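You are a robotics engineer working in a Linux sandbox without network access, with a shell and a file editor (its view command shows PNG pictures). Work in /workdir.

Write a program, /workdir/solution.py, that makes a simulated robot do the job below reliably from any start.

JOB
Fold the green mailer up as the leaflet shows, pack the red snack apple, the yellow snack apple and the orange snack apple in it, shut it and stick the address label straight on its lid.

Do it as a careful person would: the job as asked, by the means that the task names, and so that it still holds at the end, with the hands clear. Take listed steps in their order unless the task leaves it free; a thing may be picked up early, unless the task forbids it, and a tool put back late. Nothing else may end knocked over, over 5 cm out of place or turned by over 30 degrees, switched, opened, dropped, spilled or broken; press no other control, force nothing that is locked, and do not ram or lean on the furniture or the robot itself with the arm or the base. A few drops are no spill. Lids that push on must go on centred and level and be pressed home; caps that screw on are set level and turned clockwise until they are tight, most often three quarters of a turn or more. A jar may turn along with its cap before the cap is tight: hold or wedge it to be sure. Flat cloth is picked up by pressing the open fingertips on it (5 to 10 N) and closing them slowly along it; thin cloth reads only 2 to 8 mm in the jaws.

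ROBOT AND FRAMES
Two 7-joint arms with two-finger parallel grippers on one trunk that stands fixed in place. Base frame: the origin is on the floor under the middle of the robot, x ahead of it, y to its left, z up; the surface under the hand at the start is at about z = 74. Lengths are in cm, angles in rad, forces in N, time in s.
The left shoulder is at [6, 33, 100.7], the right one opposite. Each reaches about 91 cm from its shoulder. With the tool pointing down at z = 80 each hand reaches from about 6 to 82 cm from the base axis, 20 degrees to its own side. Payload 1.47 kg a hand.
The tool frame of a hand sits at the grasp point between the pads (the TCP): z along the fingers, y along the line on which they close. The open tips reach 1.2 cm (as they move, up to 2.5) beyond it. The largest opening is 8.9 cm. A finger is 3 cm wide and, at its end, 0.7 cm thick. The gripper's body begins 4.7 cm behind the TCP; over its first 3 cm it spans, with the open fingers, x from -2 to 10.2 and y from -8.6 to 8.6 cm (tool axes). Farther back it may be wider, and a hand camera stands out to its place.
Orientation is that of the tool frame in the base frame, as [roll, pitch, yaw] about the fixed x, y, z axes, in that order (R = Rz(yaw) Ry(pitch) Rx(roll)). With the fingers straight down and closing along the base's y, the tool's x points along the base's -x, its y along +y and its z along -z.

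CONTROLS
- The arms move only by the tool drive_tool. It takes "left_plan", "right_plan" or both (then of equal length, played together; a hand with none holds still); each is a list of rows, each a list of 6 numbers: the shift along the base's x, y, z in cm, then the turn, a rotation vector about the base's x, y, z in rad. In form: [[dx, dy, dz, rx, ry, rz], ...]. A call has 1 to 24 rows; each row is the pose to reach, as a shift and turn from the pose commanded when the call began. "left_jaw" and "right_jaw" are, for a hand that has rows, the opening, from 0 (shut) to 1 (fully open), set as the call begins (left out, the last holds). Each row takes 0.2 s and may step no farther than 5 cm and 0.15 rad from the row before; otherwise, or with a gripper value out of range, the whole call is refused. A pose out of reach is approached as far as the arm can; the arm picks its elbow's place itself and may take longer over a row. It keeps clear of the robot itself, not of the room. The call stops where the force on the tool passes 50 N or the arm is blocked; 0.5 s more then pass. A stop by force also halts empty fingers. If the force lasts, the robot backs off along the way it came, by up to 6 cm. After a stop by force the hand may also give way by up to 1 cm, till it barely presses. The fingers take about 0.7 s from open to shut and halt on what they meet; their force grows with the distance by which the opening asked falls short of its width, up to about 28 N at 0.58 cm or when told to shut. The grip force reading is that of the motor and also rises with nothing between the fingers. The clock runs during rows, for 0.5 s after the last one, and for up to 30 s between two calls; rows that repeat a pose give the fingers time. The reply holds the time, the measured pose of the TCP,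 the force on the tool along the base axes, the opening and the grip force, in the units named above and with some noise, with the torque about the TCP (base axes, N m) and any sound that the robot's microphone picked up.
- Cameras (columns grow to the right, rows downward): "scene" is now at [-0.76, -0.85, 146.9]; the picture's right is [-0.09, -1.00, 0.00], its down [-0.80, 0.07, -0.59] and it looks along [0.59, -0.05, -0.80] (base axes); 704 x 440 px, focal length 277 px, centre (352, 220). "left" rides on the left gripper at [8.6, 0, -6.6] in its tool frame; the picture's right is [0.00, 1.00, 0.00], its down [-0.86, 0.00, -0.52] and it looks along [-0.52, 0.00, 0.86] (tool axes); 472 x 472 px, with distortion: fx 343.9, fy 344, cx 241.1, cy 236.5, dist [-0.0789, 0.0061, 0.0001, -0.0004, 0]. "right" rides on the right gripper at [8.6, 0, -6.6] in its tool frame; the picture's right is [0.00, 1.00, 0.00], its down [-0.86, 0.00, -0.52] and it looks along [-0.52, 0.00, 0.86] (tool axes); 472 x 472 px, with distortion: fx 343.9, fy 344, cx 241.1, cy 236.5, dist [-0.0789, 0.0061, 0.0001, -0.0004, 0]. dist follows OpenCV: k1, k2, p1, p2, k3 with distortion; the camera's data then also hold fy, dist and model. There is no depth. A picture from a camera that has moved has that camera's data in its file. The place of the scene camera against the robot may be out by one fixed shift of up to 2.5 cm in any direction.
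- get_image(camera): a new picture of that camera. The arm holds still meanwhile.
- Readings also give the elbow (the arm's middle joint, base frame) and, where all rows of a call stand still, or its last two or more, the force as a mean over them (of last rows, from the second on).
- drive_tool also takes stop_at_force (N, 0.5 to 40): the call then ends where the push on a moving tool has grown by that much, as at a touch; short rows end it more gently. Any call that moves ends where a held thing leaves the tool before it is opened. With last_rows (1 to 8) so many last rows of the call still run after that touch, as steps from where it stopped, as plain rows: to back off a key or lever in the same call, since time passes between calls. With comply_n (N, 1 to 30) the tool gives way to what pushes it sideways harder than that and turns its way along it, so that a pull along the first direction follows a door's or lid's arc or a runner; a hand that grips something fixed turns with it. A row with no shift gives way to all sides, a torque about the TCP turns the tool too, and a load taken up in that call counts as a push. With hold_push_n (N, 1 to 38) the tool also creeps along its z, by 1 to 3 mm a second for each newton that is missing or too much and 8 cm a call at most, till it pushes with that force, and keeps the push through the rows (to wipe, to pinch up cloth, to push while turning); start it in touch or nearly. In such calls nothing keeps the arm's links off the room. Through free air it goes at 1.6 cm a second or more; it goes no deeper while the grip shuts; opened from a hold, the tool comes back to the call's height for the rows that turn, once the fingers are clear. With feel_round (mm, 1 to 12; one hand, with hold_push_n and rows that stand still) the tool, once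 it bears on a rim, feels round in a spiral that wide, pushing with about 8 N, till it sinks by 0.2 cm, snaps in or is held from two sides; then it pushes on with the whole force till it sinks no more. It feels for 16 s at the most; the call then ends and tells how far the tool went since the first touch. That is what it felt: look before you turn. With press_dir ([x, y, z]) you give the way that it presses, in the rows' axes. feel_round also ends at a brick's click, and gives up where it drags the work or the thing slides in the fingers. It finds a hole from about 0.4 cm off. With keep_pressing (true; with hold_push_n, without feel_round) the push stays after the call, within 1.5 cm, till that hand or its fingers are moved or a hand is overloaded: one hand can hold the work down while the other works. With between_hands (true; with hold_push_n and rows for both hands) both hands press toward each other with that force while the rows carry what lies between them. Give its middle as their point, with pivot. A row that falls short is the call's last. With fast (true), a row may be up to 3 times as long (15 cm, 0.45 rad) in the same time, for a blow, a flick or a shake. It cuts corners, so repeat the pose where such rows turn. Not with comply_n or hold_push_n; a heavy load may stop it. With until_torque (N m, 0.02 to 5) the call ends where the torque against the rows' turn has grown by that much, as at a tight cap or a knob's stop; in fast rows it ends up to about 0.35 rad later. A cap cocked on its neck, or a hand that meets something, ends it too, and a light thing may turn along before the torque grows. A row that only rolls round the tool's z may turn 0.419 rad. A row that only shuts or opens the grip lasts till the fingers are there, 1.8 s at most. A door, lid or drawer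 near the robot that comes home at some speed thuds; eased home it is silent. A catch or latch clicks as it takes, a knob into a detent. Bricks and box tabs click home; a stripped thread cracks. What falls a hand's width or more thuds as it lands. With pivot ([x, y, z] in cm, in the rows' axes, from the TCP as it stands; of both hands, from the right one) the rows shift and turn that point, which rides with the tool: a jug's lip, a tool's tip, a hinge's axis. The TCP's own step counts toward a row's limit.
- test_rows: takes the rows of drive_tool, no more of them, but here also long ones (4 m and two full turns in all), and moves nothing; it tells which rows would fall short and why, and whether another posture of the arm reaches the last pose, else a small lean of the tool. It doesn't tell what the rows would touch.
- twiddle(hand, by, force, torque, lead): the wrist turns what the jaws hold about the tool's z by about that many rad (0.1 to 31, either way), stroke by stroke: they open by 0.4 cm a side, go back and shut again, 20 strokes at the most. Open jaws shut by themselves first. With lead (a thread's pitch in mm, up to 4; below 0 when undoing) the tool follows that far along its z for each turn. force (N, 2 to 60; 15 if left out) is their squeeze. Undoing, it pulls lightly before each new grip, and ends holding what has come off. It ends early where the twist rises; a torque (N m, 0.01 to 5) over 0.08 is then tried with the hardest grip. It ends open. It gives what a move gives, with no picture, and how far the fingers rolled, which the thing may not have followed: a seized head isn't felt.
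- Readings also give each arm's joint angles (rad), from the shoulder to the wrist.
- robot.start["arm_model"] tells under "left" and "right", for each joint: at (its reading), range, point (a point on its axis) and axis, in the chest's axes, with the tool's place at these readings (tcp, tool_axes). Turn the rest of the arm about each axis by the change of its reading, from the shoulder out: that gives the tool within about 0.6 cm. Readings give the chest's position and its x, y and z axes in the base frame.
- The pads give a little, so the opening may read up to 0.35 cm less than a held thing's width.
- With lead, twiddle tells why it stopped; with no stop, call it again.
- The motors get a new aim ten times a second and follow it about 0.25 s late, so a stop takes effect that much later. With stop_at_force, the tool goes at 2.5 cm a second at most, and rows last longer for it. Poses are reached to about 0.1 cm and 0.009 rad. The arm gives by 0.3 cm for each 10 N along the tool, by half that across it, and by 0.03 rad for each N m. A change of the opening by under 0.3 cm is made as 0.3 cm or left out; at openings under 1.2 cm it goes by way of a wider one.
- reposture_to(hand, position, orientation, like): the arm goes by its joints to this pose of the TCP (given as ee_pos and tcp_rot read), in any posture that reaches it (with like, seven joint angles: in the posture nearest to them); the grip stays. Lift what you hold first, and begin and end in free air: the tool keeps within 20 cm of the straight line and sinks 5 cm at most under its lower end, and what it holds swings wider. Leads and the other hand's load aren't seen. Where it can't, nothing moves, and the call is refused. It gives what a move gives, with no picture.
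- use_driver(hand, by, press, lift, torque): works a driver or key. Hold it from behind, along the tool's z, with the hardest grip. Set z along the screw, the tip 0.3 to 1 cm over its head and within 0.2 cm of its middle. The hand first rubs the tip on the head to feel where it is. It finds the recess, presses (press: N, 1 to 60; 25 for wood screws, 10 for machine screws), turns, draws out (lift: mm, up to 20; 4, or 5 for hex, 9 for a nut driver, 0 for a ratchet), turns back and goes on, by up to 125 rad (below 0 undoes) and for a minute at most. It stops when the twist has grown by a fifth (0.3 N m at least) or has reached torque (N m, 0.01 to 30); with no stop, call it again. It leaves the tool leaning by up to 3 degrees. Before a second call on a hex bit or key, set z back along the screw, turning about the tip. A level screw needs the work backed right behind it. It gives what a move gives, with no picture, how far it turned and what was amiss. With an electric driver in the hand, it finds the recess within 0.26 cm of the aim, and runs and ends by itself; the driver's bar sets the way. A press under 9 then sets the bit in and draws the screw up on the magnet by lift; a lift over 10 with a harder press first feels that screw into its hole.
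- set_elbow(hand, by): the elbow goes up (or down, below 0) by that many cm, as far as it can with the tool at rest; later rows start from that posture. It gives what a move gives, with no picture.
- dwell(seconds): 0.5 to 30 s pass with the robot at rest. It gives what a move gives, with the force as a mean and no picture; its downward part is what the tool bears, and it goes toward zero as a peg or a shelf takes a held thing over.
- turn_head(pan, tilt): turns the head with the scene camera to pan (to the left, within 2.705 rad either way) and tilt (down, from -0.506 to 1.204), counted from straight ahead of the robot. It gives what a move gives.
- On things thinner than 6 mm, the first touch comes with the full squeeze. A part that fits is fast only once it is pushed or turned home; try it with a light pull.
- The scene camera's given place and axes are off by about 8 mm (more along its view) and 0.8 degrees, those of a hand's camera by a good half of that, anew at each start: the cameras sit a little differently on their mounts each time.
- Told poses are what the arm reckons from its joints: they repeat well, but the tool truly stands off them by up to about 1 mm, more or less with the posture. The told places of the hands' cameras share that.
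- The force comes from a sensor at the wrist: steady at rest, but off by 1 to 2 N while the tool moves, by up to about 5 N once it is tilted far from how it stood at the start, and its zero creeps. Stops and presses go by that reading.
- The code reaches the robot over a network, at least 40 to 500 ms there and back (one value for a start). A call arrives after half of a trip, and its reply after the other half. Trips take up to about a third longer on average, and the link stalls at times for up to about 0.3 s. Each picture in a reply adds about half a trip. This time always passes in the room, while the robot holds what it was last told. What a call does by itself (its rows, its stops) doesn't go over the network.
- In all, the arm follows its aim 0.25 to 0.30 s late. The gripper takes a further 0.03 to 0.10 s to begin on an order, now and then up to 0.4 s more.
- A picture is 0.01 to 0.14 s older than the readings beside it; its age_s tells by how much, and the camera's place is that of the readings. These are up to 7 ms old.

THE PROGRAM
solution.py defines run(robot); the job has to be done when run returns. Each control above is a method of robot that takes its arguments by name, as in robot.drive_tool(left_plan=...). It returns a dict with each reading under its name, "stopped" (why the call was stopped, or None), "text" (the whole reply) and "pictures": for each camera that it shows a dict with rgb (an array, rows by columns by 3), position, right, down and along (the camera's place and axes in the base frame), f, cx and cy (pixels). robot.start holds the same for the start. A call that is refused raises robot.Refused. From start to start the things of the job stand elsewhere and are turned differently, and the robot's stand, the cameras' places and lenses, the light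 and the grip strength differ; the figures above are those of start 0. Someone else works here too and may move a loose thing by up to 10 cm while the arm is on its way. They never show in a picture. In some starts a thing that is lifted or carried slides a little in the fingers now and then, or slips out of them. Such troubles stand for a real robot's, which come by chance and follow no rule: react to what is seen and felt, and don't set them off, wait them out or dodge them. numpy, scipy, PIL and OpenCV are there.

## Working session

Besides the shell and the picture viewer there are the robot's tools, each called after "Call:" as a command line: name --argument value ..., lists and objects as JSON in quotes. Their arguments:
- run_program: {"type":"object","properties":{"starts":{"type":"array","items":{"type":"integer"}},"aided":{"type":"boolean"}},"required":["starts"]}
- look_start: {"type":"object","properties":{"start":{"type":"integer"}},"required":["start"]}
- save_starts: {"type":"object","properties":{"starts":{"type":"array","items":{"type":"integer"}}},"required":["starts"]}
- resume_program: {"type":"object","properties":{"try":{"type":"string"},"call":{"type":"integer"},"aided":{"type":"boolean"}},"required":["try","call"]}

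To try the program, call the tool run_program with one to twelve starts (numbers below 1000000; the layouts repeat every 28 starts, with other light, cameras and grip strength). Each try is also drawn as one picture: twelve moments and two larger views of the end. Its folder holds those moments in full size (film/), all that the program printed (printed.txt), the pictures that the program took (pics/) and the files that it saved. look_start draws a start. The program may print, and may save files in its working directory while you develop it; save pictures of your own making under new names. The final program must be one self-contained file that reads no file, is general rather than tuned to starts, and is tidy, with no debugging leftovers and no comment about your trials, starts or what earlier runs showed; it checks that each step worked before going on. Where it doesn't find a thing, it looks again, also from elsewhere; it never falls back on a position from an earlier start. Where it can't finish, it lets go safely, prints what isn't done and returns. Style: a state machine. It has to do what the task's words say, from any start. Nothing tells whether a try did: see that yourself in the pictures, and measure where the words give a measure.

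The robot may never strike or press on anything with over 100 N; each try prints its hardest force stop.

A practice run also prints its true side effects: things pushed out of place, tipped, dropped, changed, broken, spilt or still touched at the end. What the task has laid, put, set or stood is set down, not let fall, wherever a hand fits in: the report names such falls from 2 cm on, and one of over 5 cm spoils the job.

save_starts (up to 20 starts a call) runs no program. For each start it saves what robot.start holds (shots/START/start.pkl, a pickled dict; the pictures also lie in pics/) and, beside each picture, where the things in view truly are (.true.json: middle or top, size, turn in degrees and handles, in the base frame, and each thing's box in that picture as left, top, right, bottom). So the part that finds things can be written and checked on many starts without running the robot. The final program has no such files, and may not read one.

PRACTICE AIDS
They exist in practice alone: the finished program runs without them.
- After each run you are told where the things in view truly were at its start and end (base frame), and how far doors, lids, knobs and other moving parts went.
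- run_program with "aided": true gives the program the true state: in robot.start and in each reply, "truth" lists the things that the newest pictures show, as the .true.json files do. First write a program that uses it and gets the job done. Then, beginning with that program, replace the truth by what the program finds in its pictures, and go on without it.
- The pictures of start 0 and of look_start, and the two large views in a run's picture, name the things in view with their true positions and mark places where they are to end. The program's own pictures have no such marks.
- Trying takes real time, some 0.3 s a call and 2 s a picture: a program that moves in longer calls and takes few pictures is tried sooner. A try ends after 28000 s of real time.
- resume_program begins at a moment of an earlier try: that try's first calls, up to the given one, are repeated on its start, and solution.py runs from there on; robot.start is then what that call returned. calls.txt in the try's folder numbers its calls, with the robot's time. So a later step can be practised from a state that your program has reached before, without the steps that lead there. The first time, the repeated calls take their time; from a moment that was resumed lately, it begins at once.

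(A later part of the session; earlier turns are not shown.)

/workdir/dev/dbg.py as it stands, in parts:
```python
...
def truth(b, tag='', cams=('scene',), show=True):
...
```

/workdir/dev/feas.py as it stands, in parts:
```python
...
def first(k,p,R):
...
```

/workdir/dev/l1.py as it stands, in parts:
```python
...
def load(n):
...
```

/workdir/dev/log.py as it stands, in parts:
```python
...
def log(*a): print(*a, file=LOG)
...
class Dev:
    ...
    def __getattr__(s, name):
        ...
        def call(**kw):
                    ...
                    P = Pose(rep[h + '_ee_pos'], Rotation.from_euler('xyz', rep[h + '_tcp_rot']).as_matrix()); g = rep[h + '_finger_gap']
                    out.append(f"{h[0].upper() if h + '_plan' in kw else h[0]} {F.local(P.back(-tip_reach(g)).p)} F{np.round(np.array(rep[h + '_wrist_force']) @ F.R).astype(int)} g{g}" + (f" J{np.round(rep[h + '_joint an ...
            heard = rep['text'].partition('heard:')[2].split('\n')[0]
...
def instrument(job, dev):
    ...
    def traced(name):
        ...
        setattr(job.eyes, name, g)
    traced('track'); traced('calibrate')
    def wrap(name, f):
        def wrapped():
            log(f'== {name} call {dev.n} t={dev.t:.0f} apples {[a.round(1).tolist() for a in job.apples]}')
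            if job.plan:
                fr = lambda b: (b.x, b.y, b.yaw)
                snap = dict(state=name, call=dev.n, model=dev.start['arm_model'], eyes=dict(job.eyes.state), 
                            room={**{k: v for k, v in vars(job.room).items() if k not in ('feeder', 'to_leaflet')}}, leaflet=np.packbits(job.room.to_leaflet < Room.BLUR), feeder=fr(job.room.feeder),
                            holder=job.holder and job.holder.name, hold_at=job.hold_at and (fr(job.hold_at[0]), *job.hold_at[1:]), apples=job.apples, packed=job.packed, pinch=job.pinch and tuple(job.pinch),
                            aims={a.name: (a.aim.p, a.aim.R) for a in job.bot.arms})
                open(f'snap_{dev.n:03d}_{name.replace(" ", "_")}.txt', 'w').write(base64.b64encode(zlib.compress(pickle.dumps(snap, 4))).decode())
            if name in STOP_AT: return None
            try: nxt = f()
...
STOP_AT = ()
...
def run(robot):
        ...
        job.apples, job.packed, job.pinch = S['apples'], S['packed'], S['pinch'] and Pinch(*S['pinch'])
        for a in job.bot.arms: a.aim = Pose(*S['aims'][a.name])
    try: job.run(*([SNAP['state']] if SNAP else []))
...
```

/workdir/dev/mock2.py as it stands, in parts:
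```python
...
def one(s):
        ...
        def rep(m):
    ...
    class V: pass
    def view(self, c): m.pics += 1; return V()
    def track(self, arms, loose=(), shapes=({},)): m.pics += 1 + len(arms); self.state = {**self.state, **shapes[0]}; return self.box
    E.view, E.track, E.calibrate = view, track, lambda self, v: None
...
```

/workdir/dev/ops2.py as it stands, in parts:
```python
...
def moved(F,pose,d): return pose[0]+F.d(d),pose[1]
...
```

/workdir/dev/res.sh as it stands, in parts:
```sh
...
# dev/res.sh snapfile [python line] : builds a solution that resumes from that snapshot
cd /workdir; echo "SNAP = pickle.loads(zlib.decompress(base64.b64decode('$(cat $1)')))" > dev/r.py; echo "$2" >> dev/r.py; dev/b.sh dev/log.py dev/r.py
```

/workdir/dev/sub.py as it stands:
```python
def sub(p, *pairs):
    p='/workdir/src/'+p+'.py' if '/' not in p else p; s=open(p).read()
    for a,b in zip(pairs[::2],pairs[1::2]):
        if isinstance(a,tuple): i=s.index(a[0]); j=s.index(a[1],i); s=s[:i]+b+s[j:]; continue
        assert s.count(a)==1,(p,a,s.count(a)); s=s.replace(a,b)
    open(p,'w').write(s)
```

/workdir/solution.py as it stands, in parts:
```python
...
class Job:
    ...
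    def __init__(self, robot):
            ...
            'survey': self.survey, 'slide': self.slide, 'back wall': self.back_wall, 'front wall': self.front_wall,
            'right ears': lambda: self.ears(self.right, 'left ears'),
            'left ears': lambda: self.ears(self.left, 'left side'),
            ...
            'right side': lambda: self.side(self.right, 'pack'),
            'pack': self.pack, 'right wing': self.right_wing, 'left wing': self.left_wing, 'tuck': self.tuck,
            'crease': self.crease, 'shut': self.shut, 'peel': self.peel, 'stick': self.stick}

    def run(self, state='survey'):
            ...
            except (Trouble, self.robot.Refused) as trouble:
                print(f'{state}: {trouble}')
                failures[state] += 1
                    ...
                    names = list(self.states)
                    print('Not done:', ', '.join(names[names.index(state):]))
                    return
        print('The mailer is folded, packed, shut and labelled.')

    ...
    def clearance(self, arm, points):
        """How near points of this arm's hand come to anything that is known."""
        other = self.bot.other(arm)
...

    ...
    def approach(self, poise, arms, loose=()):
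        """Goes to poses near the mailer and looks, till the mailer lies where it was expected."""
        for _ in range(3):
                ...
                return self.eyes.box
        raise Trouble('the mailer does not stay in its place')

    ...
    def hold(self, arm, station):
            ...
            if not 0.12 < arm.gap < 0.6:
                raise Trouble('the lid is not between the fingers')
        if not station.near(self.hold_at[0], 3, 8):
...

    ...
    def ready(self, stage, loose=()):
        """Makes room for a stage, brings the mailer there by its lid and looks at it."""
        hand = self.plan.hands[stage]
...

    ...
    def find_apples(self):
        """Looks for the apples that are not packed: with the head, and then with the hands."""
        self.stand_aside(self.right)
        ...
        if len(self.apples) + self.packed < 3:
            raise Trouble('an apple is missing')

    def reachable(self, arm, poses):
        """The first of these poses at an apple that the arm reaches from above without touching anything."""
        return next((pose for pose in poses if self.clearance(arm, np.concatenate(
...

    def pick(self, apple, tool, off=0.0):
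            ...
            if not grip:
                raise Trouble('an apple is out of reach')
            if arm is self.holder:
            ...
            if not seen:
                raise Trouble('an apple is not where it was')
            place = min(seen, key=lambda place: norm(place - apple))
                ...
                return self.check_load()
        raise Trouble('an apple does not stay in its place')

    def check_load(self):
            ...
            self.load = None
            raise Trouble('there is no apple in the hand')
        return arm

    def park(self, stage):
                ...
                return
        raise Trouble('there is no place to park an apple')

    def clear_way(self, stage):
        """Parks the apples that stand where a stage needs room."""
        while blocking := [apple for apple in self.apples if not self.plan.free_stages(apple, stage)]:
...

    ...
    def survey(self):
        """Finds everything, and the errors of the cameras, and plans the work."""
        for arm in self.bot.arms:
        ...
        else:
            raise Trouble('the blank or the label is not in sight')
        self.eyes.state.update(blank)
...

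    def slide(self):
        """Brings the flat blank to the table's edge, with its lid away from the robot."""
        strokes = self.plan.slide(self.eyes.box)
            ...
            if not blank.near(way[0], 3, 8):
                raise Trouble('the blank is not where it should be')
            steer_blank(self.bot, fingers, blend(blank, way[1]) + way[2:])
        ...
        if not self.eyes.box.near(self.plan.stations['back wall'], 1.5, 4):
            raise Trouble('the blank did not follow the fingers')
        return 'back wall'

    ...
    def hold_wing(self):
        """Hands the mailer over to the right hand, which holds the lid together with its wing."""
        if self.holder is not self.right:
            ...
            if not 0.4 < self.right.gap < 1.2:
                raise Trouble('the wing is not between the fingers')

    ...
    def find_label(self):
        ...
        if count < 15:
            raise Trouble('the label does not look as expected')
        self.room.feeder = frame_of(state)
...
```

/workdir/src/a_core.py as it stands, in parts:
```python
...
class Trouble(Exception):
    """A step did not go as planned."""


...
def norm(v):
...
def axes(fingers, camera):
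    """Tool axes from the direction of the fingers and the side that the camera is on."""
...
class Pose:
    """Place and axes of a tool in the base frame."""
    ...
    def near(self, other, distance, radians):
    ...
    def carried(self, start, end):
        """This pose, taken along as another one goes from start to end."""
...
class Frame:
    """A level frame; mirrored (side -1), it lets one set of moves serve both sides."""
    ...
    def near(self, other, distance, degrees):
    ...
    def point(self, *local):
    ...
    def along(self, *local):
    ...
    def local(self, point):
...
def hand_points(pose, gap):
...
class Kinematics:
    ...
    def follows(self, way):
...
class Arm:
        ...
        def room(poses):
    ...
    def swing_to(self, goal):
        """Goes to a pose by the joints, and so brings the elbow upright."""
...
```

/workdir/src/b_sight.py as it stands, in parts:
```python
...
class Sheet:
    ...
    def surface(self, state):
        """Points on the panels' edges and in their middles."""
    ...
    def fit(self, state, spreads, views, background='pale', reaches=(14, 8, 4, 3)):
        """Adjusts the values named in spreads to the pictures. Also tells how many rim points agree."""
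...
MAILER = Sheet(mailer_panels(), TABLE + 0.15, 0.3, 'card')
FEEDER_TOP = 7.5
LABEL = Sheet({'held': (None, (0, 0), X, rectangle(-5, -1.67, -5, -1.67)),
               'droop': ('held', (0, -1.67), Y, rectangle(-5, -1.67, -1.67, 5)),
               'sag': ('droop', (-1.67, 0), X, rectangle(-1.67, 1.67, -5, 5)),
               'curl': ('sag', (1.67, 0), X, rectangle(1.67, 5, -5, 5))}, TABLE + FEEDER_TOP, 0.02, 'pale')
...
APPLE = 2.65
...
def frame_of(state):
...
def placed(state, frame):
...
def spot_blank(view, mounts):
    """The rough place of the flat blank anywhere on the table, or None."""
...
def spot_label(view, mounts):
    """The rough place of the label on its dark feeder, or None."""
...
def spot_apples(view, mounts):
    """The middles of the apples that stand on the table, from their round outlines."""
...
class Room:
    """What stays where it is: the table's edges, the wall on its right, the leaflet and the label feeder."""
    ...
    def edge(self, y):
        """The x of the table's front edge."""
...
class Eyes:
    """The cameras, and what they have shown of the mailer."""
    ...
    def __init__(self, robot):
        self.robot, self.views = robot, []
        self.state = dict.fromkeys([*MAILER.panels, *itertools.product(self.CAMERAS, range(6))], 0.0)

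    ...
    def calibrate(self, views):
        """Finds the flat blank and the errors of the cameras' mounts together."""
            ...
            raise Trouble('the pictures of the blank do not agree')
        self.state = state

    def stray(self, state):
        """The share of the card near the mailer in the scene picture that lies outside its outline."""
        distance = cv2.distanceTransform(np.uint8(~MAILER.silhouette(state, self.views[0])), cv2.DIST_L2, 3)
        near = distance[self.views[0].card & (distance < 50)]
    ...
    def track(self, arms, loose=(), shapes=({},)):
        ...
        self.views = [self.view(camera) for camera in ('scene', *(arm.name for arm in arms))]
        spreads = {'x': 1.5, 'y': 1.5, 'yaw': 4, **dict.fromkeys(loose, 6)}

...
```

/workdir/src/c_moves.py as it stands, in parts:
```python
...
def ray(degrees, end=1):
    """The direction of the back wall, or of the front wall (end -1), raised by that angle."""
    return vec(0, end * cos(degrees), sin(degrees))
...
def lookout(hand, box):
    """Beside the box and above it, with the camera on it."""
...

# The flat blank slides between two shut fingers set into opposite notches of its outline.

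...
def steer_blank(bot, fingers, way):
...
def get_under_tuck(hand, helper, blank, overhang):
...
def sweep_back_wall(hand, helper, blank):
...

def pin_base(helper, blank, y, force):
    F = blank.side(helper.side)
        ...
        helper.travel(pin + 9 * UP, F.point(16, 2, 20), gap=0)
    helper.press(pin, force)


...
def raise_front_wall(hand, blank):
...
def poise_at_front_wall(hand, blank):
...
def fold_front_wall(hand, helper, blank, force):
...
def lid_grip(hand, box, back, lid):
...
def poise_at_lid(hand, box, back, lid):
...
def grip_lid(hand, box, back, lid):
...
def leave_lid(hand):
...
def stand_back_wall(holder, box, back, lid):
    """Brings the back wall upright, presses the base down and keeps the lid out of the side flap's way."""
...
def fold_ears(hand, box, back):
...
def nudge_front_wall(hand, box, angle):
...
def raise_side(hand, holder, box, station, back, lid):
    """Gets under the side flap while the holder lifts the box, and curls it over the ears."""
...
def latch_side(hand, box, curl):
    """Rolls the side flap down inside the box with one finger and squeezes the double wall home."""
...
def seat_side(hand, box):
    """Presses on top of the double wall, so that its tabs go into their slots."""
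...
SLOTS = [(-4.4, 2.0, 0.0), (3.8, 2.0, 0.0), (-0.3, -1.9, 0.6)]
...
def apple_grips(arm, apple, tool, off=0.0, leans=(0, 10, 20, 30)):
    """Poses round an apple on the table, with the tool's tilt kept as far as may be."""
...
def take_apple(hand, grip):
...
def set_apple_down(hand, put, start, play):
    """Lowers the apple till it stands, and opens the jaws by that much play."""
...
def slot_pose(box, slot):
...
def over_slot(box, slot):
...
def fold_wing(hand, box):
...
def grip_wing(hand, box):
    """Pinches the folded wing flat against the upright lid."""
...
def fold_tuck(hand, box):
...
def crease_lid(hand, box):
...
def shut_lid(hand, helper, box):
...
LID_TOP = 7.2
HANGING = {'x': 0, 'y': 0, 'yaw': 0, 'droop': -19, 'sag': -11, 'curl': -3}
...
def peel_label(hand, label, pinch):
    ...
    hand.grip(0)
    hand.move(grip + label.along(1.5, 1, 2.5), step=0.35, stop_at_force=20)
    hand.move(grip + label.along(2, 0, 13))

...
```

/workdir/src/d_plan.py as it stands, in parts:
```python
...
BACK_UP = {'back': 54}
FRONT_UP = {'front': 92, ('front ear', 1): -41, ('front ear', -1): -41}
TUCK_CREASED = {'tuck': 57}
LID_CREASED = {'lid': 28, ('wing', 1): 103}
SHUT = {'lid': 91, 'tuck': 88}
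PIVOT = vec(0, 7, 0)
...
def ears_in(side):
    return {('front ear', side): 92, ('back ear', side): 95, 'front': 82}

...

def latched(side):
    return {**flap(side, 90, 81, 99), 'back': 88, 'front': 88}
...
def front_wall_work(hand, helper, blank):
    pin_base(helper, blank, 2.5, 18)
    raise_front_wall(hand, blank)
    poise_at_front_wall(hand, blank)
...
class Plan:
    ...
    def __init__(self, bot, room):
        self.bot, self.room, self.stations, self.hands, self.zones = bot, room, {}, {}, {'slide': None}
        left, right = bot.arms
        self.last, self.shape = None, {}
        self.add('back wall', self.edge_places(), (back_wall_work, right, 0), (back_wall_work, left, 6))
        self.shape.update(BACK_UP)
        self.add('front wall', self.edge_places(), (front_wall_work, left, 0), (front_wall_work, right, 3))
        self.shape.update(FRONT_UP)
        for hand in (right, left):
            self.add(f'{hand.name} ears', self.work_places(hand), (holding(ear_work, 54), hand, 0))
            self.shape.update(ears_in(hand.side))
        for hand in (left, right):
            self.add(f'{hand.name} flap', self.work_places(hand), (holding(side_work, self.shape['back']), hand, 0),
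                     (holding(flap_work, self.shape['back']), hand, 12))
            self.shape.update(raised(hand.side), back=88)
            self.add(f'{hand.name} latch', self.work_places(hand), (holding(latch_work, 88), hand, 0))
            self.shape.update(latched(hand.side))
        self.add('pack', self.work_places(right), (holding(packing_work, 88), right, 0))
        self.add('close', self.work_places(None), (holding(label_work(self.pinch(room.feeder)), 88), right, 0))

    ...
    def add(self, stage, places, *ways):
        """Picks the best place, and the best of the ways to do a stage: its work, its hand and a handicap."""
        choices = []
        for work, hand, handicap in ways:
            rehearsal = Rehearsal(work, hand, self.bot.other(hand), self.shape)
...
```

```bash
cd /workdir; python3 - <<'E'
exec(open('dev/sub.py').read())
sub('a_core',
'''    """A step did not go as planned."""
''', '''    """A step did not go as planned. It may name an earlier step to go back to."""

    def __init__(self, what, back_to=None):
        super().__init__(what)
        self.back_to = back_to
''')
sub('b_sight',
"""        self.robot, self.views = robot, []
""", """        self.robot, self.views, self.shapes, self.loose = robot, [], [], []
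""",
("    def track(self, arms, loose=(), shapes=({},)):", "        spreads = {'x': 1.5"),
'''    def foresee(self, *shapes, loose=()):
        """Notes the shapes that the next piece of work may leave, the intended one first."""
        now = {hinge: self.state[hinge] for hinge in MAILER.panels}
        self.shapes, self.loose = [{**now, **shape} for shape in (*shapes, {})], list(loose)

    def track(self, arms, loose=()):
        """Looks with the head and these arms. Finds the mailer's place, the likeliest shape and the loose hinges."""
        self.views = [self.view(camera) for camera in ('scene', *(arm.name for arm in arms))]
        shapes, loose = self.shapes or [{}], list(dict.fromkeys([*self.loose, *loose]))
''',
"""        self.state = state
        return self.box
""", """        self.state = state
        if arms:
            self.shapes, self.loose = [], []
        return self.box
""")
sub('c_moves',
'''# The flat blank slides''', '''def look_inside(hand, box):
    hand.travel(box.side(hand.side).tip((3, -3, 17), -UP, X), gap=0)


# The flat blank slides''',
'''    hand.move(grip + label.along(1.5, 1, 2.5), step=0.35, stop_at_force=20)
''', '''    if hand.move(grip + label.along(1.5, 1, 2.5), step=0.35, stop_at_force=20):
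        raise Trouble('the label does not come off')
''')
sub('d_plan',
"def latched(side):", '''def sprung(side):
    return flap(side, 52, 55, 45)


def latched(side):''',
("        self.bot, self.room, self.stations, self.hands, self.zones = bot", "        self.add('back wall'"),
'''        self.bot, self.room, self.stations, self.hands, self.zones = bot, room, {}, {}, {'slide': None}
        self.lay_out('slide', None)

    def lay_out(self, stage, box):
        """Plans the stages from this one on, for a mailer that lies there now."""
        left, right = self.bot.arms
        self.done = list(itertools.takewhile(lambda name: name != stage, self.zones))
        self.last, self.shape = box, {}
''',
"self.pinch(room.feeder)", "self.pinch(self.room.feeder)",
"""        choices = []
        for work, hand, handicap in ways:""", """        if stage in self.done:
            return
        choices = []
        for work, hand, handicap in ways:""",
"    pin_base(helper, blank, 2.5, 18)\n", "    pin_base(helper, blank, 2.5)\n")
sub('c_moves', "def pin_base(helper, blank, y, force):", "def pin_base(helper, blank, y):", "    helper.press(pin, force)\n", "    helper.press(pin, 19)\n")
E
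cat > src/e_job.py <<'E'


# ---------------------------------------------------------------- the job

class Job:
    """The state machine. Each state does one step and checks it; the next one follows unless it names another."""

    TRIES = 4

    def __init__(self, robot):
        self.robot, self.bot, self.eyes = robot, Bot(robot, self.clearance), Eyes(robot)
        self.left, self.right = self.bot.arms
        self.room = self.plan = None
        self.worker, self.holder, self.hold_at = self.right, None, None
        self.apples, self.packed, self.load = [], 0, None
        self.pinch, self.labelled = None, False
        left, right = (lambda step, arm=arm: functools.partial(step, arm) for arm in self.bot.arms)
        self.states = {
            'survey': self.survey, 'slide': self.slide, 'back wall': self.back_wall, 'front wall': self.front_wall,
            'right ears': right(self.ears), 'left ears': left(self.ears),
            'left flap': left(self.flap), 'left latch': left(self.latch),
            'right flap': right(self.flap), 'right latch': right(self.latch),
            'place': self.place, 'pack': self.pack, 'right wing': self.right_wing, 'left wing': self.left_wing,
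            'tuck': self.tuck, 'crease': self.crease, 'shut': self.shut,
            'peel': self.peel, 'stick': self.stick, 'smooth': self.smooth}

    def run(self, state='survey'):
        names, failures = [*self.states, 'done'], collections.Counter()
        while state != 'done':
            try:
                state = self.states[state]() or names[names.index(state) + 1]
            except (Trouble, self.robot.Refused) as trouble:
                print(f'{state}: {trouble}')
                failures[state] += 1
                self.back_off(keep_hold=failures[state] == 1)
                if failures[state] == self.TRIES:
                    self.put_label_back()
                    print('Not done:', ', '.join(names[names.index(state):-1]))
                    return
                state = getattr(trouble, 'back_to', None) or state
        print('The mailer is folded, packed, shut and labelled.')

    # Moving about and looking.

    def clearance(self, arm, points):
        """How near points of this arm's hand come to anything that is known."""
        other = self.bot.other(arm)
        gaps = [apart(points, hand_points(other.pose, other.gap)) - 5]
        gaps += [apart(points, [(*apple, TABLE + APPLE)]) - APPLE for apple in self.apples]
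        if self.room:
            gaps += [self.room.clearance(points), apart(points, MAILER.surface(self.eyes.state))]
        return min(gaps)

    def stand_aside(self, *arms):
        for arm in arms or self.bot.arms:
            if arm is self.holder:
                self.let_go()
            if norm(arm.aim.p - aside(arm).p) > 2:
                arm.travel(aside(arm))

    def look(self, hand, *loose):
        self.worker = hand
        lookout(hand, self.eyes.box)
        return self.eyes.track([hand], loose)

    def approach(self, poise, arms, *loose):
        """Goes to poses near the mailer and looks, till the mailer lies where it was expected."""
        for _ in range(3):
            expected = self.eyes.box
            poise(expected)
            if self.eyes.track(arms, loose).near(expected, 1.5, 5):
                return self.eyes.box
        raise Trouble('the mailer does not stay in its place')

    def angle(self, hinge):
        return self.eyes.state[hinge]

    def expect(self, hinge, low, high, back_to=None):
        if not low <= self.angle(hinge) <= high:
            raise Trouble(f'{hinge} stands at {self.angle(hinge):.0f} degrees', back_to)

    def careful(self):
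        return contextlib.suppress(Trouble, self.robot.Refused)

    def back_off(self, keep_hold):
        """Takes the working hands away, sets a carried apple down and looks at what has become of the mailer."""
        for arm in self.bot.arms:
            if arm is not self.holder and arm.pose.p[2] < TABLE + 26:
                with self.careful():
                    if 0 < arm.gap < 2 and not (self.pinch and arm is self.left):
                        arm.grip(4)
                    arm.move(arm.aim.back(8), arm.aim.back(10) + 4 * UP)
        with self.careful():
            if self.holder and not (keep_hold and self.holder.gap > 0.12):
                self.let_go()
        with self.careful():
            if self.load:
                self.park('pack' if self.angle(('outer', 1)) > 80 else 'slide')
        with self.careful():
            self.stand_aside(*[arm for arm in self.bot.arms if arm is not self.holder])
            if self.plan:
                self.eyes.track([])
                self.look(self.bot.other(self.holder) if self.holder else self.worker)
                self.stand_aside(self.worker)

    def put_label_back(self):
        if self.pinch:
            with self.careful():
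                grip = label_grip(self.room.feeder, self.pinch) + UP
                self.left.travel(grip + 10 * UP)
                self.left.move(grip, step=1)
                self.left.grip(4)
                self.left.move(grip.back(8))
                self.stand_aside()

    # Holding the mailer by its lid.

    def hold(self, arm, station):
        if self.holder is not arm:
            if self.holder:
                self.stand_aside(self.holder)
            box = self.approach(lambda box: poise_at_lid(arm, box, self.angle('back'), self.angle('lid')),
                                [arm], 'back')
            self.holder, self.hold_at = arm, (box, self.angle('back'), self.angle('lid'))
            grip_lid(arm, *self.hold_at)
        if not 0.12 < arm.gap < 0.6:
            raise Trouble('the lid is not between the fingers')
        if not station.near(self.hold_at[0], 3, 8):
            self.stand_aside(self.bot.other(arm))
        self.hold_at = (station, *self.hold_at[1:])
        arm.move(lid_grip(arm, *self.hold_at), step=1.5)
        self.eyes.state = placed(self.eyes.state, station)

    def let_go(self):
        """Eases the back wall to where it will stay by itself, and leaves the lid."""
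        arm, self.holder = self.holder, None
        if self.hold_at and 0.12 < arm.gap < 0.6:
            box, back, lid = self.hold_at
            locked = max(self.angle(('outer', 1)), self.angle(('outer', -1))) > 80
            self.eyes.state['back'] = back if locked or back < 80 else BACK_UP['back']
            arm.move(*[lid_grip(arm, box, angle, lid) for angle in np.linspace(back, self.angle('back'), 5)], step=1.5)
        self.eyes.state['wing', 1] = min(self.angle(('wing', 1)), LID_CREASED['wing', 1])
        leave_lid(arm)

    def ready(self, stage, *loose):
        """Makes room for a stage, brings the mailer there by its lid and looks at it."""
        self.clear_way(stage)
        hand = self.plan.hands[stage]
        self.hold(self.bot.other(hand), self.plan.stations[stage])
        return self.look(hand, *loose)

    # The other things on the table.

    def inside(self, apple):
        return self.angle(('outer', 1)) > 80 and (np.abs(self.eyes.box.local((*apple, 0))[:2]) < (10, 6.5)).all()

    def loose_apples(self, view):
        return [apple for apple in spot_apples(view, self.eyes.state) if not self.inside(apple)]

    def find_apples(self):
        """Looks for the apples that are not packed: with the head, and then with the hands."""
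        self.stand_aside(self.right)
        self.apples = self.loose_apples(self.eyes.view('scene'))
        for arm, (x, y) in itertools.product((self.right, self.left), ((12, -45), (32, -40), (32, -12), (8, -15))):
            if len(self.apples) + self.packed >= 3:
                return
            pose = viewpoint(arm, self.room, vec(self.room.edge(0) + x, y * arm.side, TABLE), 130, 30)
            if pose:
                self.stand_aside()
                arm.travel(pose, gap=OPEN)
                self.apples += [apple for apple in self.loose_apples(self.eyes.view(arm.name))
                                if all(norm(apple - known) > 4 for known in self.apples)]
        if len(self.apples) + self.packed < 3:
            raise Trouble('an apple is missing')

    def check_table(self, stage):
        """Looks whether an apple or the feeder has been moved. If so, finds it and plans anew."""
        def moved_feeder(view):
            label = spot_label(view, self.eyes.state)
            return label and not frame_of(label).near(self.room.feeder, 2.5, 20) and frame_of(label)

        view = self.eyes.view('scene')
        if len(self.apples) + self.packed < 3 or self.apples and any(
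                all(norm(apple - known) > 2.5 for known in self.apples) for apple in self.loose_apples(view)):
            self.find_apples()
        if moved_feeder(view):
            self.stand_aside()
            if feeder := moved_feeder(self.eyes.view('scene')):
                self.room.feeder = feeder
                self.plan.lay_out(stage, None if stage == 'slide' else self.eyes.box)

    def reachable(self, arm, poses):
        """The first of these poses at an apple that the arm reaches from above without touching anything."""
        return next((pose for pose in poses if self.clearance(arm, np.concatenate(
            [hand_points(pose.back(distance), OPEN) for distance in (0, 2, 5)])) > 0.8
            and arm.kinematics.follows([pose + 11 * UP, pose.back(6), pose])), None)

    def pick(self, apple, tool, off=0.0):
        self.apples = [other for other in self.apples if other is not apple]
        for _ in range(3):
            arm, grip = next(((arm, grip) for arm in (self.right, self.left) if (
                grip := self.reachable(arm, apple_grips(arm, apple, tool, off)))), (None, None))
            if not grip:
                raise Trouble('an apple is out of reach')
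            if arm is self.left:
                self.stand_aside()
            elif arm is self.holder:
                self.let_go()
            arm.travel(grip + 11 * UP, gap=OPEN)
            seen = [place for place in self.loose_apples(self.eyes.view(arm.name))
                    if all(norm(place - other) > 3 for other in self.apples)]
            if not seen:
                raise Trouble('an apple is not where it was')
            place = min(seen, key=lambda place: norm(place - apple))
            shift, apple = vec(*(place - apple), 0), place
            if norm(shift) < 2:
                self.load = arm, grip.R
                take_apple(arm, grip + shift)
                return self.check_load()
        raise Trouble('an apple does not stay in its place')

    def check_load(self):
        arm = self.load[0]
        if not 4.3 < arm.gap < 6.3:
            self.load = None
            raise Trouble('there is no apple in the hand')
        return arm

    def park(self, stage):
        arm, tool = self.check_load(), self.load[1]
        for place in self.plan.parking_places(arm.pose.p[:2], self.apples, stage)[:60]:
            put = self.reachable(arm, apple_grips(arm, place, tool, leans=[0]))
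            if put:
                arm.travel(put + 9 * UP)
                set_apple_down(self.check_load(), put, 2.5, 2.5)
                self.load, self.apples = None, self.apples + [place]
                arm.move(put + 11 * UP)
                return
        raise Trouble('there is no place to park an apple')

    def clear_way(self, stage):
        """Parks the apples that stand where a stage needs room."""
        self.check_table(stage)
        while blocking := [apple for apple in self.apples if not self.plan.free_stages(apple, stage)]:
            self.pick(min(blocking, key=lambda apple: apple[1]), axes(-UP, X))
            self.park(stage)

    # The states that fold the box.

    def survey(self):
        """Finds everything, and the errors of the cameras, and plans the work."""
        for arm in self.bot.arms:
            with self.careful():
                arm.swing_to(aside(arm))
        self.stand_aside()
        for pan, tilt in ((None, None), (-0.1, 0.9), (0.3, 0.8), (-0.4, 0.8)):
            if tilt:
                self.robot.turn_head(pan=pan, tilt=tilt)
            views = [self.eyes.view('scene')]
            blank, label = spot_blank(views[0], self.eyes.state), spot_label(views[0], self.eyes.state)
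            if blank and label:
                break
        else:
            raise Trouble('the blank or the label is not in sight')
        self.eyes.state.update(blank)
        self.room = Room(views[0], self.eyes.state, label, spot_apples(views[0], self.eyes.state))
        for arm in self.bot.arms:
            for heading, height in ((205, 27), (320, 20), (80, 27)):
                if pose := viewpoint(arm, self.room, self.eyes.box.point(*PIVOT), heading, height):
                    arm.travel(pose, gap=OPEN)
                    views.append(self.eyes.view(arm.name))
            self.stand_aside(arm)
        self.eyes.calibrate(views)
        label = spot_label(views[0], self.eyes.state) or label
        self.room = Room(views[0], self.eyes.state, label, spot_apples(views[0], self.eyes.state))
        self.find_apples()
        self.plan = Plan(self.bot, self.room)

    def slide(self):
        """Brings the flat blank to the table's edge, with its lid away from the robot."""
        self.check_table('slide')
        strokes = self.plan.slide(self.eyes.box)
        self.clear_way('slide')
        for fingers, way in strokes:
            self.stand_aside()
            blank = self.approach(functools.partial(poise_at_notches, self.bot, fingers), self.bot.arms)
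            if not blank.near(way[0], 3, 8):
                raise Trouble('the blank is not where it should be')
            steer_blank(self.bot, fingers, blend(blank, way[1]) + way[2:])
            self.eyes.state = placed(self.eyes.state, way[-1])
            self.eyes.track(self.bot.arms)
        if not self.eyes.box.near(self.plan.stations['back wall'], 1.5, 4):
            raise Trouble('the blank did not follow the fingers')

    def back_wall(self):
        if self.angle('back') < 40:
            self.clear_way('back wall')
            hand = self.plan.hands['back wall']
            helper = self.bot.other(hand)
            blank = self.approach(functools.partial(poise_at_tuck, hand, helper), [helper])
            if not blank.near(self.plan.stations['back wall'], 2, 6) and self.angle('back') < 10:
                raise Trouble('the blank has been moved', 'slide')
            self.eyes.foresee(BACK_UP, {'back': 25}, loose=['back'])
            get_under_tuck(hand, helper, blank, 12.8 + self.room.edge(blank.y) - blank.x)
            sweep_back_wall(hand, helper, blank)
            self.eyes.track([helper])
        self.expect('back', 40, 75)

    def front_wall(self):
        self.clear_way('front wall')
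        hand, station = self.plan.hands['front wall'], self.plan.stations['front wall']
        helper = self.bot.other(hand)
        if not self.look(hand, 'front').near(station, 2.5, 6):
            self.hold(hand, station)
            self.let_go()
            self.look(hand, 'front')
        if self.angle('front') < 40:
            pin_base(helper, self.eyes.box, 2.5)
            blank = self.eyes.track([hand])
            self.eyes.foresee({'front': 52}, {'front': 20}, loose=['front'])
            raise_front_wall(hand, blank)
            poise_at_front_wall(hand, blank)
            self.eyes.track([hand])
            self.expect('front', 40, 110)
        for force in (27, 31, 35):
            if self.angle('front') < 88.5:
                blank = self.eyes.box
                self.eyes.foresee(FRONT_UP, {'front': 70}, loose=['front', 'back'])
                pin_base(helper, blank, 4.3)
                poise_at_front_wall(hand, blank)
                fold_front_wall(hand, helper, blank, force)
                self.look(hand)
        self.expect('front', 84, 110)

    def ears(self, hand):
        box = self.ready(f'{hand.name} ears')
        done, ears = ears_in(hand.side), [('front ear', hand.side), ('back ear', hand.side)]
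        self.eyes.foresee(done, {**done, ears[0]: -41}, {**done, ears[1]: 0}, loose=['front'])
        fold_ears(hand, box, self.hold_at[1])
        self.look(hand)
        for ear in ears:
            self.expect(ear, 80, 105)

    def curl(self, hand):
        return self.angle(('top', hand.side)) + self.angle(('inner', hand.side))

    def stand_front_wall(self, hand):
        """A front wall that leans out lifts its ears into the side flap's way."""
        for angle in (86, 88):
            if self.angle('front') < 84.5:
                self.eyes.foresee({'front': angle}, loose=['front'])
                nudge_front_wall(hand, self.eyes.box, angle)
                self.look(hand)

    def flap(self, hand):
        """Raises a side flap and curls it over the ears."""
        side = hand.side
        if self.curl(hand) < 35:
            self.ready(f'{hand.name} flap', 'front')
            self.stand_front_wall(hand)
            box, hold_at = self.eyes.box, self.hold_at
            self.eyes.foresee({**raised(side), 'back': 88, 'lid': 3}, {**flap(side, 30, 0, 0), 'back': 88, 'lid': 3},
                              loose=[('outer', side), ('inner', side)])
            self.hold_at = (hold_at[0], 89, 2)
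            raise_side(hand, self.holder, box, *hold_at)
            self.look(hand)
        if self.curl(hand) < 35:
            raise Trouble('the side flap is not curled')

    def latch(self, hand):
        """Latches the side flap inside the box, where its tabs click into the floor."""
        side, clicks = hand.side, self.bot.clicks
        if self.angle(('outer', side)) < 80:
            self.ready(f'{hand.name} latch', 'front')
            self.stand_front_wall(hand)
            hold_at, self.hold_at = self.hold_at, (self.hold_at[0], 89, 2)
            stand_back_wall(self.holder, *hold_at)
            self.eyes.state.update(back=88, lid=3)
            box = self.eyes.track([hand])
            self.eyes.foresee(latched(side), sprung(side), loose=['front'])
            latch_side(hand, box, self.curl(hand))
            box = self.look(hand)
            if self.angle(('outer', side)) > 80 and self.bot.clicks == clicks:
                self.eyes.foresee({}, sprung(side))
                seat_side(hand, box)
                self.look(hand)
        self.expect(('outer', side), 85, 95)

    # The states that pack the box and shut it.

    def place(self):
        """Sets the box where it is to be packed, and sees that both sides hold by themselves."""
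        self.ready('pack')
        self.stand_aside(self.left)
        self.eyes.foresee({}, sprung(1), sprung(-1), loose=['back'])
        self.look(self.right)
        for arm in self.bot.arms:
            self.expect(('outer', arm.side), 85, 95, f'{arm.name} latch')

    def pack(self):
        """Counts the apples in the box, and puts the next one where there is most room."""
        self.stand_aside(self.left)
        box = self.approach(functools.partial(look_inside, self.right), [self.right])
        packed = [box.local((*apple, 0))[:2] for apple in spot_apples(self.eyes.views[1], self.eyes.state)
                  if self.inside(apple)]
        self.packed = len(packed)
        if self.packed >= 3:
            self.apples = []
            return None
        self.check_table('pack')
        slot = max(SLOTS, key=lambda slot: min([4.5] + [norm(apple - slot[:2]) for apple in packed]))
        arm = self.pick(min(self.apples, key=lambda apple: norm(apple - box.origin[:2])),
                        slot_pose(box, slot).R, slot[2])
        box = self.approach(lambda box: arm.travel(over_slot(box, slot)), [])
        set_apple_down(self.check_load(), slot_pose(box, slot), 7.5, 0.7)
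        self.load = None
        arm.move(over_slot(box, slot))
        return 'pack'

    def wing(self, hand, box):
        hinge = 'wing', hand.side
        self.eyes.foresee({hinge: 95}, {hinge: 45})
        fold_wing(hand, box)
        self.look(hand)
        self.expect(hinge, 80, 110)

    def right_wing(self):
        self.wing(self.right, self.ready('close'))

    def hold_wing(self):
        """Hands the mailer over to the right hand, which holds the lid together with its wing."""
        if self.holder is not self.right:
            grip_wing(self.right, self.look(self.right))
            if self.holder:
                self.let_go()
            self.holder, self.hold_at = self.right, None
            self.eyes.state['wing', 1] = 172
        if not 0.4 < self.right.gap < 1.2:
            self.let_go()
            raise Trouble('the wing is not between the fingers')
        return self.look(self.left)

    def left_wing(self):
        self.wing(self.left, self.hold_wing())

    def tuck(self):
        box = self.hold_wing()
        self.eyes.foresee(TUCK_CREASED, {'tuck': 30}, loose=['tuck'])
        fold_tuck(self.left, box)
        self.look(self.left)
        self.expect('tuck', 40, 80)

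    def crease(self):
        if self.angle('lid') < 15 or self.holder:
            box = self.hold_wing()
            self.eyes.foresee(LID_CREASED, {**LID_CREASED, 'lid': 0}, loose=['lid'])
            self.holder = None
            crease_lid(self.right, box)
            self.look(self.right)
        self.expect('lid', 15, 60)

    def shut(self):
        if self.angle('lid') < 86:
            lookout(self.left, self.eyes.box)
            box = self.look(self.right)
            self.eyes.foresee(SHUT, AJAR, loose=['lid'])
            shut_lid(self.right, self.left, box)
            self.look(self.right)
        self.expect('lid', 86, 97)
        return 'smooth' if self.labelled else None

    # The states that label it.

    def fit_label(self, label, views):
        state, count = LABEL.fit({**self.eyes.state, **label}, {'x': 1, 'y': 1, 'yaw': 4}, views, 'dark')
        if count < 12:
            raise Trouble('the label does not look as expected')
        return frame_of(state)

    def peel(self):
        self.stand_aside()
        views = [self.eyes.view('scene')]
        label = spot_label(views[0], self.eyes.state)
        if not label:
            raise Trouble('the label is not on its feeder')
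        self.room.feeder = frame_of(label)
        if pose := viewpoint(self.left, self.room, self.room.feeder.point(0, 0, FEEDER_TOP), 230, 17):
            self.left.travel(pose, gap=OPEN)
            views.append(self.eyes.view('left'))
        feeder = self.room.feeder = self.fit_label(label, views)
        pinch = self.plan.pinch(feeder, self.eyes.box)
        poise_at_label(self.left, feeder, pinch)
        if not self.fit_label(placed({}, feeder), [self.eyes.view('scene'), self.eyes.view('left')]).near(feeder, 1, 5):
            raise Trouble('the feeder has been moved')
        peel_label(self.left, feeder, pinch)
        self.pinch = pinch

    def hanging_label(self, spot):
        """Looks at the label as it hangs over the lid. Tells how it sits in the fingers and bends, or None."""
        root = ORIGIN.carried(label_grip(Frame(0, 0, 0), self.pinch, 0), self.left.pose)
        views = [self.eyes.view('scene'), self.eyes.view('left')]
        for heading in (25, 100):
            if pose := viewpoint(self.right, self.room, spot.point(0, 0, LID_TOP + 4), heading, 18):
                self.right.travel(pose, gap=0)
                views.append(self.eyes.view('right'))
        spreads = {'x': 0.5, 'y': 0.5, 'yaw': 6, 'droop': 6, 'sag': 5, 'curl': 2}
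        state, count = LABEL.fit({**self.eyes.state, **HANGING, 'root': root}, spreads, views, 'card', (24, 14, 8, 4, 3))
        return {key: state[key] for key in HANGING} if count >= 20 else None

    def stick(self):
        if self.labelled:
            return
        spot = label_spot(self.look(self.right))
        hover_label(self.left, spot, self.pinch)
        held = self.hanging_label(spot)
        if not held and self.left.gap < 0.015:
            self.pinch = None
            raise Trouble('the label is not in the fingers', 'peel')
        if not label_spot(self.eyes.track([self.right])).near(spot, 1, 4):
            raise Trouble('the mailer has been moved')
        pinch, self.pinch, self.labelled = self.pinch, None, True
        lay_label(self.left, self.right, spot, pinch, held or HANGING)

    def smooth(self):
        """Presses the label down all over, and looks at the finished mailer."""
        self.stand_aside(self.left)
        self.eyes.foresee({}, AJAR, loose=['lid'])
        spot = label_spot(self.look(self.right))
        self.expect('lid', 86, 97, 'shut')
        smooth_label(self.right, spot)
        look_inside(self.right, self.eyes.box)
        spot = label_spot(self.eyes.track([self.right]))
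        state, count = LABEL.fit(placed({**self.eyes.state, 'root': ORIGIN + (LID_TOP - FEEDER_TOP) * UP}, spot),
                                 {'x': 1, 'y': 1, 'yaw': 5}, self.eyes.views, 'card')
        self.stand_aside()
        if count < 15:
            raise Trouble('the label is not seen on the lid')
        if not frame_of(state).near(spot, 1.5, 4):
            print('The label is not quite straight or not quite in its place.')


def run(robot):
    Job(robot).run()
E
python3 - <<'E'
exec(open('dev/sub.py').read())
sub('d_plan', "SHUT = {", "AJAR = {'lid': 48, 'tuck': 60}\nSHUT = {")
E
cat dev/mock2.py
```

```text
# whole-job kinematic mock: python3 dev/mock2.py [-v] starts...
import sys, time, pickle, traceback, collections; sys.path.insert(0, 'dev')
import rooms, numpy as np
from scipy.spatial.transform import Rotation
np.set_printoptions(precision=1, suppress=True, linewidth=170)
SRC = ''.join(open(f'src/{n}.py').read() for n in ('a_core', 'b_sight', 'c_moves', 'd_plan', 'e_job'))
VERB = '-v' in sys.argv
def one(s):
    S = {}; exec(compile(SRC, 'sol', 'exec'), S)
    Pose, spin, tb, hp, apart = S['Pose'], S['spin'], S['turn_between'], S['hand_points'], S['apart']
    room, T = rooms.make(S, s); st = pickle.load(open(f'shots/{s}/start.pkl', 'rb')); H = ('left', 'right')
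    apples = [np.array(a[:2]) for a in T['A']]; warns = collections.OrderedDict(); times = collections.OrderedDict()
    class Mock:
        class Refused(Exception): pass
        def __init__(m):
            m.start = st; m.K = {h: S['Kinematics'](st['arm_model'][h], np.array(st['chest position'])) for h in H}
            m.P = {h: Pose(st[h + '_ee_pos'], Rotation.from_euler('xyz', st[h + '_tcp_rot']).as_matrix()) for h in H}
            m.q = {h: np.array(st[h + '_joint angles']) for h in H}; m.gap = {h: 8.89 for h in H}; m.t = 0; m.n = 0; m.pics = 0; m.held = {}
        def rep(m):
            d = {'time': round(m.t, 1), 'stopped': None, 'text': ''}
            for h in H: d.update({h + '_ee_pos': m.P[h].p, h + '_tcp_rot': Rotation.from_matrix(m.P[h].R).as_euler('xyz'), h + '_wrist_force': [0, 0, 0], h + '_finger_gap': m.gap[h], h + '_joint angles': m.q[h].copy()})
            return d
        def reposture_to(m, hand, position, orientation, like):
            m.P[hand] = Pose(position, Rotation.from_euler('xyz', orientation).as_matrix()); m.q[hand] = np.array(like); return m.rep()
        def dwell(m, seconds): return m.rep()
        def drive_tool(m, **kw):
            m.n += 1; P0 = dict(m.P); names = [f.name for f in traceback.extract_stack() if f.filename == 'sol']
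            where = '/'.join(n for n in names if n not in ('run', 'play', 'move', '<lambda>', 'grip', 'approach', 'ready', 'together'))
            if 'bear' in names: return m.rep()
            n = max(len(kw.get(h + '_plan', [])) for h in H); assert n <= 24
            def warn(k, v): 
                key = (where, k); warns[key] = min(warns.get(key, 99), v)
            for h in H:
                if h + '_jaw' in kw:
                    g = kw[h + '_jaw'] * 8.89
                    if g == 0:
                        if 'take_apple' in names:
                            i = int(np.argmin([np.linalg.norm(a - m.P[h].p[:2]) for a in apples])); m.held[h] = m.P[h].R.T @ (np.r_[apples.pop(i), 76.65] - m.P[h].p); g = 5.2
                        elif 'grip_lid' in names: g = .3
                        elif 'grip_wing' in names: g = .69
                        elif 'latch_side' in names: g = .93
                    elif h in m.held:
                        a = (m.P[h].p + m.P[h].R @ m.held.pop(h))[:2]
                        if 'park' in names: apples.append(a); print('     parked', a) if VERB else 0; m.parks = getattr(m, 'parks', 0) + 1
                    m.gap[h] = g
            for i in range(n):
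                for h in H:
                    if h + '_plan' not in kw: continue
                    r = np.array(kw[h + '_plan'][i]); p = Pose(P0[h].p + r[:3], spin(r[3:]) @ P0[h].R)
                    assert np.linalg.norm(p.p - m.P[h].p) <= 5.0001 and np.linalg.norm(tb(m.P[h].R, p.R)) <= .15001, ('row too long', where, i)
                    m.P[h] = p; q, e = m.K[h].refine(p, m.q[h], 5); m.q[h] = q
                    if e > .02: warn(h[0] + ' IK', -e)
                    if q[5] < .1: warn(h[0] + ' J6', q[5])
                    if abs(q[6]) > 2.98: warn(h[0] + ' J7', -abs(q[6]))
                    if abs(q[4]) > 2.9: warn(h[0] + ' J5', -abs(q[4]))
                    pts = hp(p, m.gap[h]); c = m.K[h].chain(q)[1][3:, 1].min() - 7 - room.right + 10
                    if c < 3: warn(h[0] + ' wall', c)
                    c = room.clearance(pts)
                    if c < .8 and 'peel_label' not in names: warn(h[0] + ' room', c)
                    if 'travel' in names and job.room:
                        c = apart(pts, S['MAILER'].surface(job.eyes.state))
                        if c < 1.8: warn(h[0] + ' mailer', c)
                    if apples and 'take_apple' not in names and 'set_apple_down' not in names and 'park' != names[-3]:
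                        c = apart(pts, [(*a, 76.65) for a in apples]) - 2.65
                        if c < .7: warn(h[0] + ' apple', c)
                    low = pts[pts[:, 0] > room.edge(0) - .5]
                    if len(low) and low[:, 2].min() < 73.6: warn(h[0] + ' table', low[:, 2].min() - 74)
                c = apart(*(hp(m.P[h], m.gap[h]) for h in H))
                if c < 4: warn('hands', c); VERB and print('   hands', m.n, i, round(c, 1), where, [job.eyes.box.local(m.P[h].p) for h in H])
                seg = {h: (lambda c: np.r_[np.linspace(c[3], c[4], 8), np.linspace(c[4], c[6], 4), np.linspace(c[6], m.P[h].back(8).p, 4)])(m.K[h].chain(m.q[h])[1]) for h in H}
                c = apart(*seg.values())
                if c < 14: warn('arms', c)
            dt = .2 * n * (2 if 'stop_at_force' in kw else 1) + .8; m.t += dt; times[names[2] if names[2] != '<lambda>' else names[3]] = times.get(names[2] if names[2] != '<lambda>' else names[3], 0) + dt
            return m.rep()
    m = Mock(); E = S['Eyes']; S['Arm'].bear = lambda *a: None
    class V: pass
    def view(self, c): m.pics += 1; return V()
    def track(self, arms, loose=(), shapes=({},)): m.pics += 1 + len(arms); self.state = {**self.state, **shapes[0]}; return self.box
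    E.view, E.track, E.calibrate = view, track, lambda self, v: None
    S['spot_blank'] = lambda v, st: dict(zip(('x', 'y', 'yaw'), np.array(T['green mailer'])))
    S['spot_label'] = lambda v, st: dict(zip(('x', 'y', 'yaw'), T['address label']))
    S['spot_apples'] = lambda v, st: [a.copy() for a in apples]
    S['Room'] = lambda *a: room; S['LABEL'].fit = lambda st, *a: (st, 99)
    job = S['Job'](m); t = time.time(); job.TRIES = 1; job.back_off = lambda: None
    job.run()
    print(f'== {s}: sim {m.t:.0f}s calls {m.n} pics {m.pics} parks {getattr(m,"parks",0)} cpu {time.time()-t:.0f}s', {k: round(v) for k, v in times.items()} if VERB else '')
    for (w, k), v in warns.items(): print(f'     {w}: {k} {v:.2f}')
for s in sys.argv[1:]:
    if s != '-v': one(int(s))
```

```bash
cd /workdir; python3 - <<'E'
exec(open('dev/sub.py').read())
sub('e_job',
"""                    if 0 < arm.gap < 2 and not (self.pinch and arm is self.left):
                        arm.grip(4)
""", """                    if arm.gap < 2 and not (self.pinch and arm is self.left):
                        arm.grip(3)
""",
"""            if self.plan:
                self.eyes.track([])
                self.look(self.bot.other(self.holder) if self.holder else self.worker)
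                self.stand_aside(self.worker)
""", """            if self.plan:
                self.eyes.track([])
        with self.careful():
            if self.plan:
                self.look(self.bot.other(self.holder) if self.holder else self.worker)
                self.stand_aside(self.worker)
""",
"""            self.ready(f'{hand.name} latch', 'front')""", """            self.ready(f'{hand.name} latch', 'front', ('outer', side), ('inner', side))""")
sub('dev/mock2.py',
"    def track(self, arms, loose=(), shapes=({},)): m.pics += 1 + len(arms); self.state = {**self.state, **shapes[0]}; return self.box",
"    def track(self, arms, loose=()):\n        m.pics += 1 + len(arms); self.state = {**self.state, **(self.shapes or [{}])[0]}; self.views = [V(), V()]\n        if arms: self.shapes = []\n        return self.box",
"lambda v, st: [a.copy() for a in apples]", "lambda v, st: [a.copy() for a in apples + inside]",
"apples = [np.array(a[:2]) for a in T['A']];", "inside = []; apples = [np.array(a[:2]) for a in T['A']];",
"                        if 'park' in names: apples", "                        if 'park' not in names: inside.append(a)\n                        if 'park' in names: apples",
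"job.back_off = lambda: None", "job.back_off = lambda keep_hold: None",
"elif 'latch_side' in names: g = .93", "elif 'latch_side' in names: g = .93; job.bot.clicks += 1",
"S['LABEL'].fit = lambda st, *a: (st, 99)", "S['LABEL'].fit = lambda st, *a: (st, 99)")
sub('dev/log.py',
"""+ (f" J{np.round(rep[h + '_joint angles'], 1)} E{np.round(rep[h + '_elbow']).astype(int)}" if abs(rep[h + '_joint angles'][2]) > 1.2 or abs(rep[h + '_elbow'][1]) > 51 or abs(rep[h + '_joint angles'][6]) > 2.95 else ''))""",
"""+ f" J{np.round(rep[h + '_joint angles'], 1)} E{np.round(rep[h + '_elbow']).astype(int)}")""",
"""            if name in STOP_AT: return None""", """            if name in STOP_AT: return 'done'""",
"apples=job.apples, packed=job.packed,", "apples=job.apples, packed=job.packed, labelled=job.labelled,",
"        for a in job.bot.arms: a.aim = Pose(*S['aims'][a.name])", "        job.labelled = S.get('labelled', False)\n        for a in job.bot.arms: a.aim = Pose(*S['aims'][a.name]); a.jaw = a.gap if a.gap > 1.2 else 0",
"    traced('track'); traced('calibrate')", """    traced('track'); traced('calibrate')
    fit0 = LABEL.fit
    def label_fit(state, spreads, views, *a):
        out, n = fit0(state, spreads, views, *a)
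        if len(views) > 1:
            log('LABEL', dev.n, n, {k: round(float(out[k]), 2) for k in spreads}, 'truth', dev.truth.get('L'), dev.truth.get('M'))
            labels.append(dict(call=dev.n, before={**state, 'root': vars(state.get('root', ORIGIN))}, after={k: out[k] for k in spreads}, spreads=spreads, args=a, pics=dev.pics[-len(views):])); pickle.dump(labels, open('labels.pkl', 'wb'))
        return out, n
    labels = []; LABEL.fit = label_fit""")
E
cat > dev/lg.sh <<'E'
#!/bin/bash
# dev/lg.sh log 'from-regex' 'to-regex' : compact log view
sed -n "/$2/,/${3:-^END}/p" $1 | grep -vE " pic (scene|left|right)| dwell" | sed -E 's/ J\[[^]]*\] E\[[^]]*\]//g; s/ mm [0-9.]+ stray [0-9.]+ cpu [0-9.]+//; s/travel\/travel/tr/; s/the force on the tool changed by as much.*//; s/  +/ /g; s/\[ /[/g' | cut -c1-${W:-200}
E
chmod +x dev/lg.sh; time (for s in 7 8 1 14 3 10; do python3 dev/mock2.py $s > /tmp/m$s.txt 2>&1 & done; wait); cat /tmp/m{7,8,1,14,3,10}.txt; nproc
```

```text
The mailer is folded, packed, shut and labelled.
== 7: sim 858s calls 358 pics 137 parks 2 cpu 60s 
     front_wall/fold_front_wall: hands 3.19
     front_wall/fold_front_wall: arms 13.64
     pack/pick/travel/travel: r mailer 0.59
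     shut/shut_lid: hands 3.88
     shut/look/lookout/travel/travel: r mailer 1.45
     stick/hover_label/travel/travel: l J5 -2.90
     stick/hover_label: l J5 -2.91
     stick/lay_label: l J5 -2.91
     stick/lay_label/dab: hands 3.96
     stick/lay_label: hands 3.85
The mailer is folded, packed, shut and labelled.
== 8: sim 872s calls 368 pics 138 parks 3 cpu 67s 
     front_wall/fold_front_wall: hands 3.19
     front_wall/fold_front_wall: arms 13.64
     pack/pick/travel/travel: r mailer 0.59
     shut/shut_lid: hands 3.88
     shut/look/lookout/travel/travel: r mailer 1.45
     stick/lay_label/dab: hands 3.81
     stick/lay_label: hands 3.59
The mailer is folded, packed, shut and labelled.
== 1: sim 835s calls 346 pics 135 parks 1 cpu 60s 
     front_wall/fold_front_wall: hands 3.19
     front_wall/fold_front_wall: arms 13.64
     pack/pick/travel/travel: r mailer 0.75
     shut/shut_lid: hands 3.88
     shut/look/lookout/travel/travel: r mailer 1.45
     stick/hover_label/travel/travel: l J5 -2.90
     stick/hover_label: l J5 -2.91
     stick/lay_label: l J5 -2.91
     stick/lay_label/dab: hands 3.96
     stick/lay_label: hands 3.85
The mailer is folded, packed, shut and labelled.
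== 14: sim 836s calls 344 pics 136 parks 1 cpu 59s 
     front_wall/fold_front_wall: hands 3.19
     front_wall/fold_front_wall: arms 13.64
     pack/pick/travel/travel: r mailer 0.73
     shut/shut_lid: hands 3.88
     shut/look/lookout/travel/travel: r mailer 1.45
The mailer is folded, packed, shut and labelled.
== 3: sim 900s calls 373 pics 145 parks 2 cpu 63s 
     front_wall/fold_front_wall: hands 3.19
     front_wall/fold_front_wall: arms 13.64
     pack/pick/travel/travel: r mailer 0.68
     shut/shut_lid: hands 3.88
     shut/look/lookout/travel/travel: r mailer 1.45
     stick/hover_label/travel/travel: l J5 -2.90
     stick/hover_label: l J5 -2.91
     stick/lay_label: l J5 -2.91
     stick/lay_label/dab: hands 3.96
     stick/lay_label: hands 3.85
The mailer is folded, packed, shut and labelled.
== 10: sim 900s calls 369 pics 143 parks 2 cpu 64s 
     front_wall/fold_front_wall: hands 3.19
     front_wall/fold_front_wall: arms 13.64
     pack/pick/travel/travel: r mailer 0.79
     shut/shut_lid: hands 3.88
     shut/look/lookout/travel/travel: r mailer 1.45
     stick/hover_label/travel/travel: l J5 -2.90
     stick/hover_label: l J5 -2.91
     stick/lay_label: l J5 -2.91
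     stick/lay_label/dab: hands 3.96
     stick/lay_label: hands 3.85
2
real	1m8.351s
user	2m12.398s
sys	0m0.624s
```

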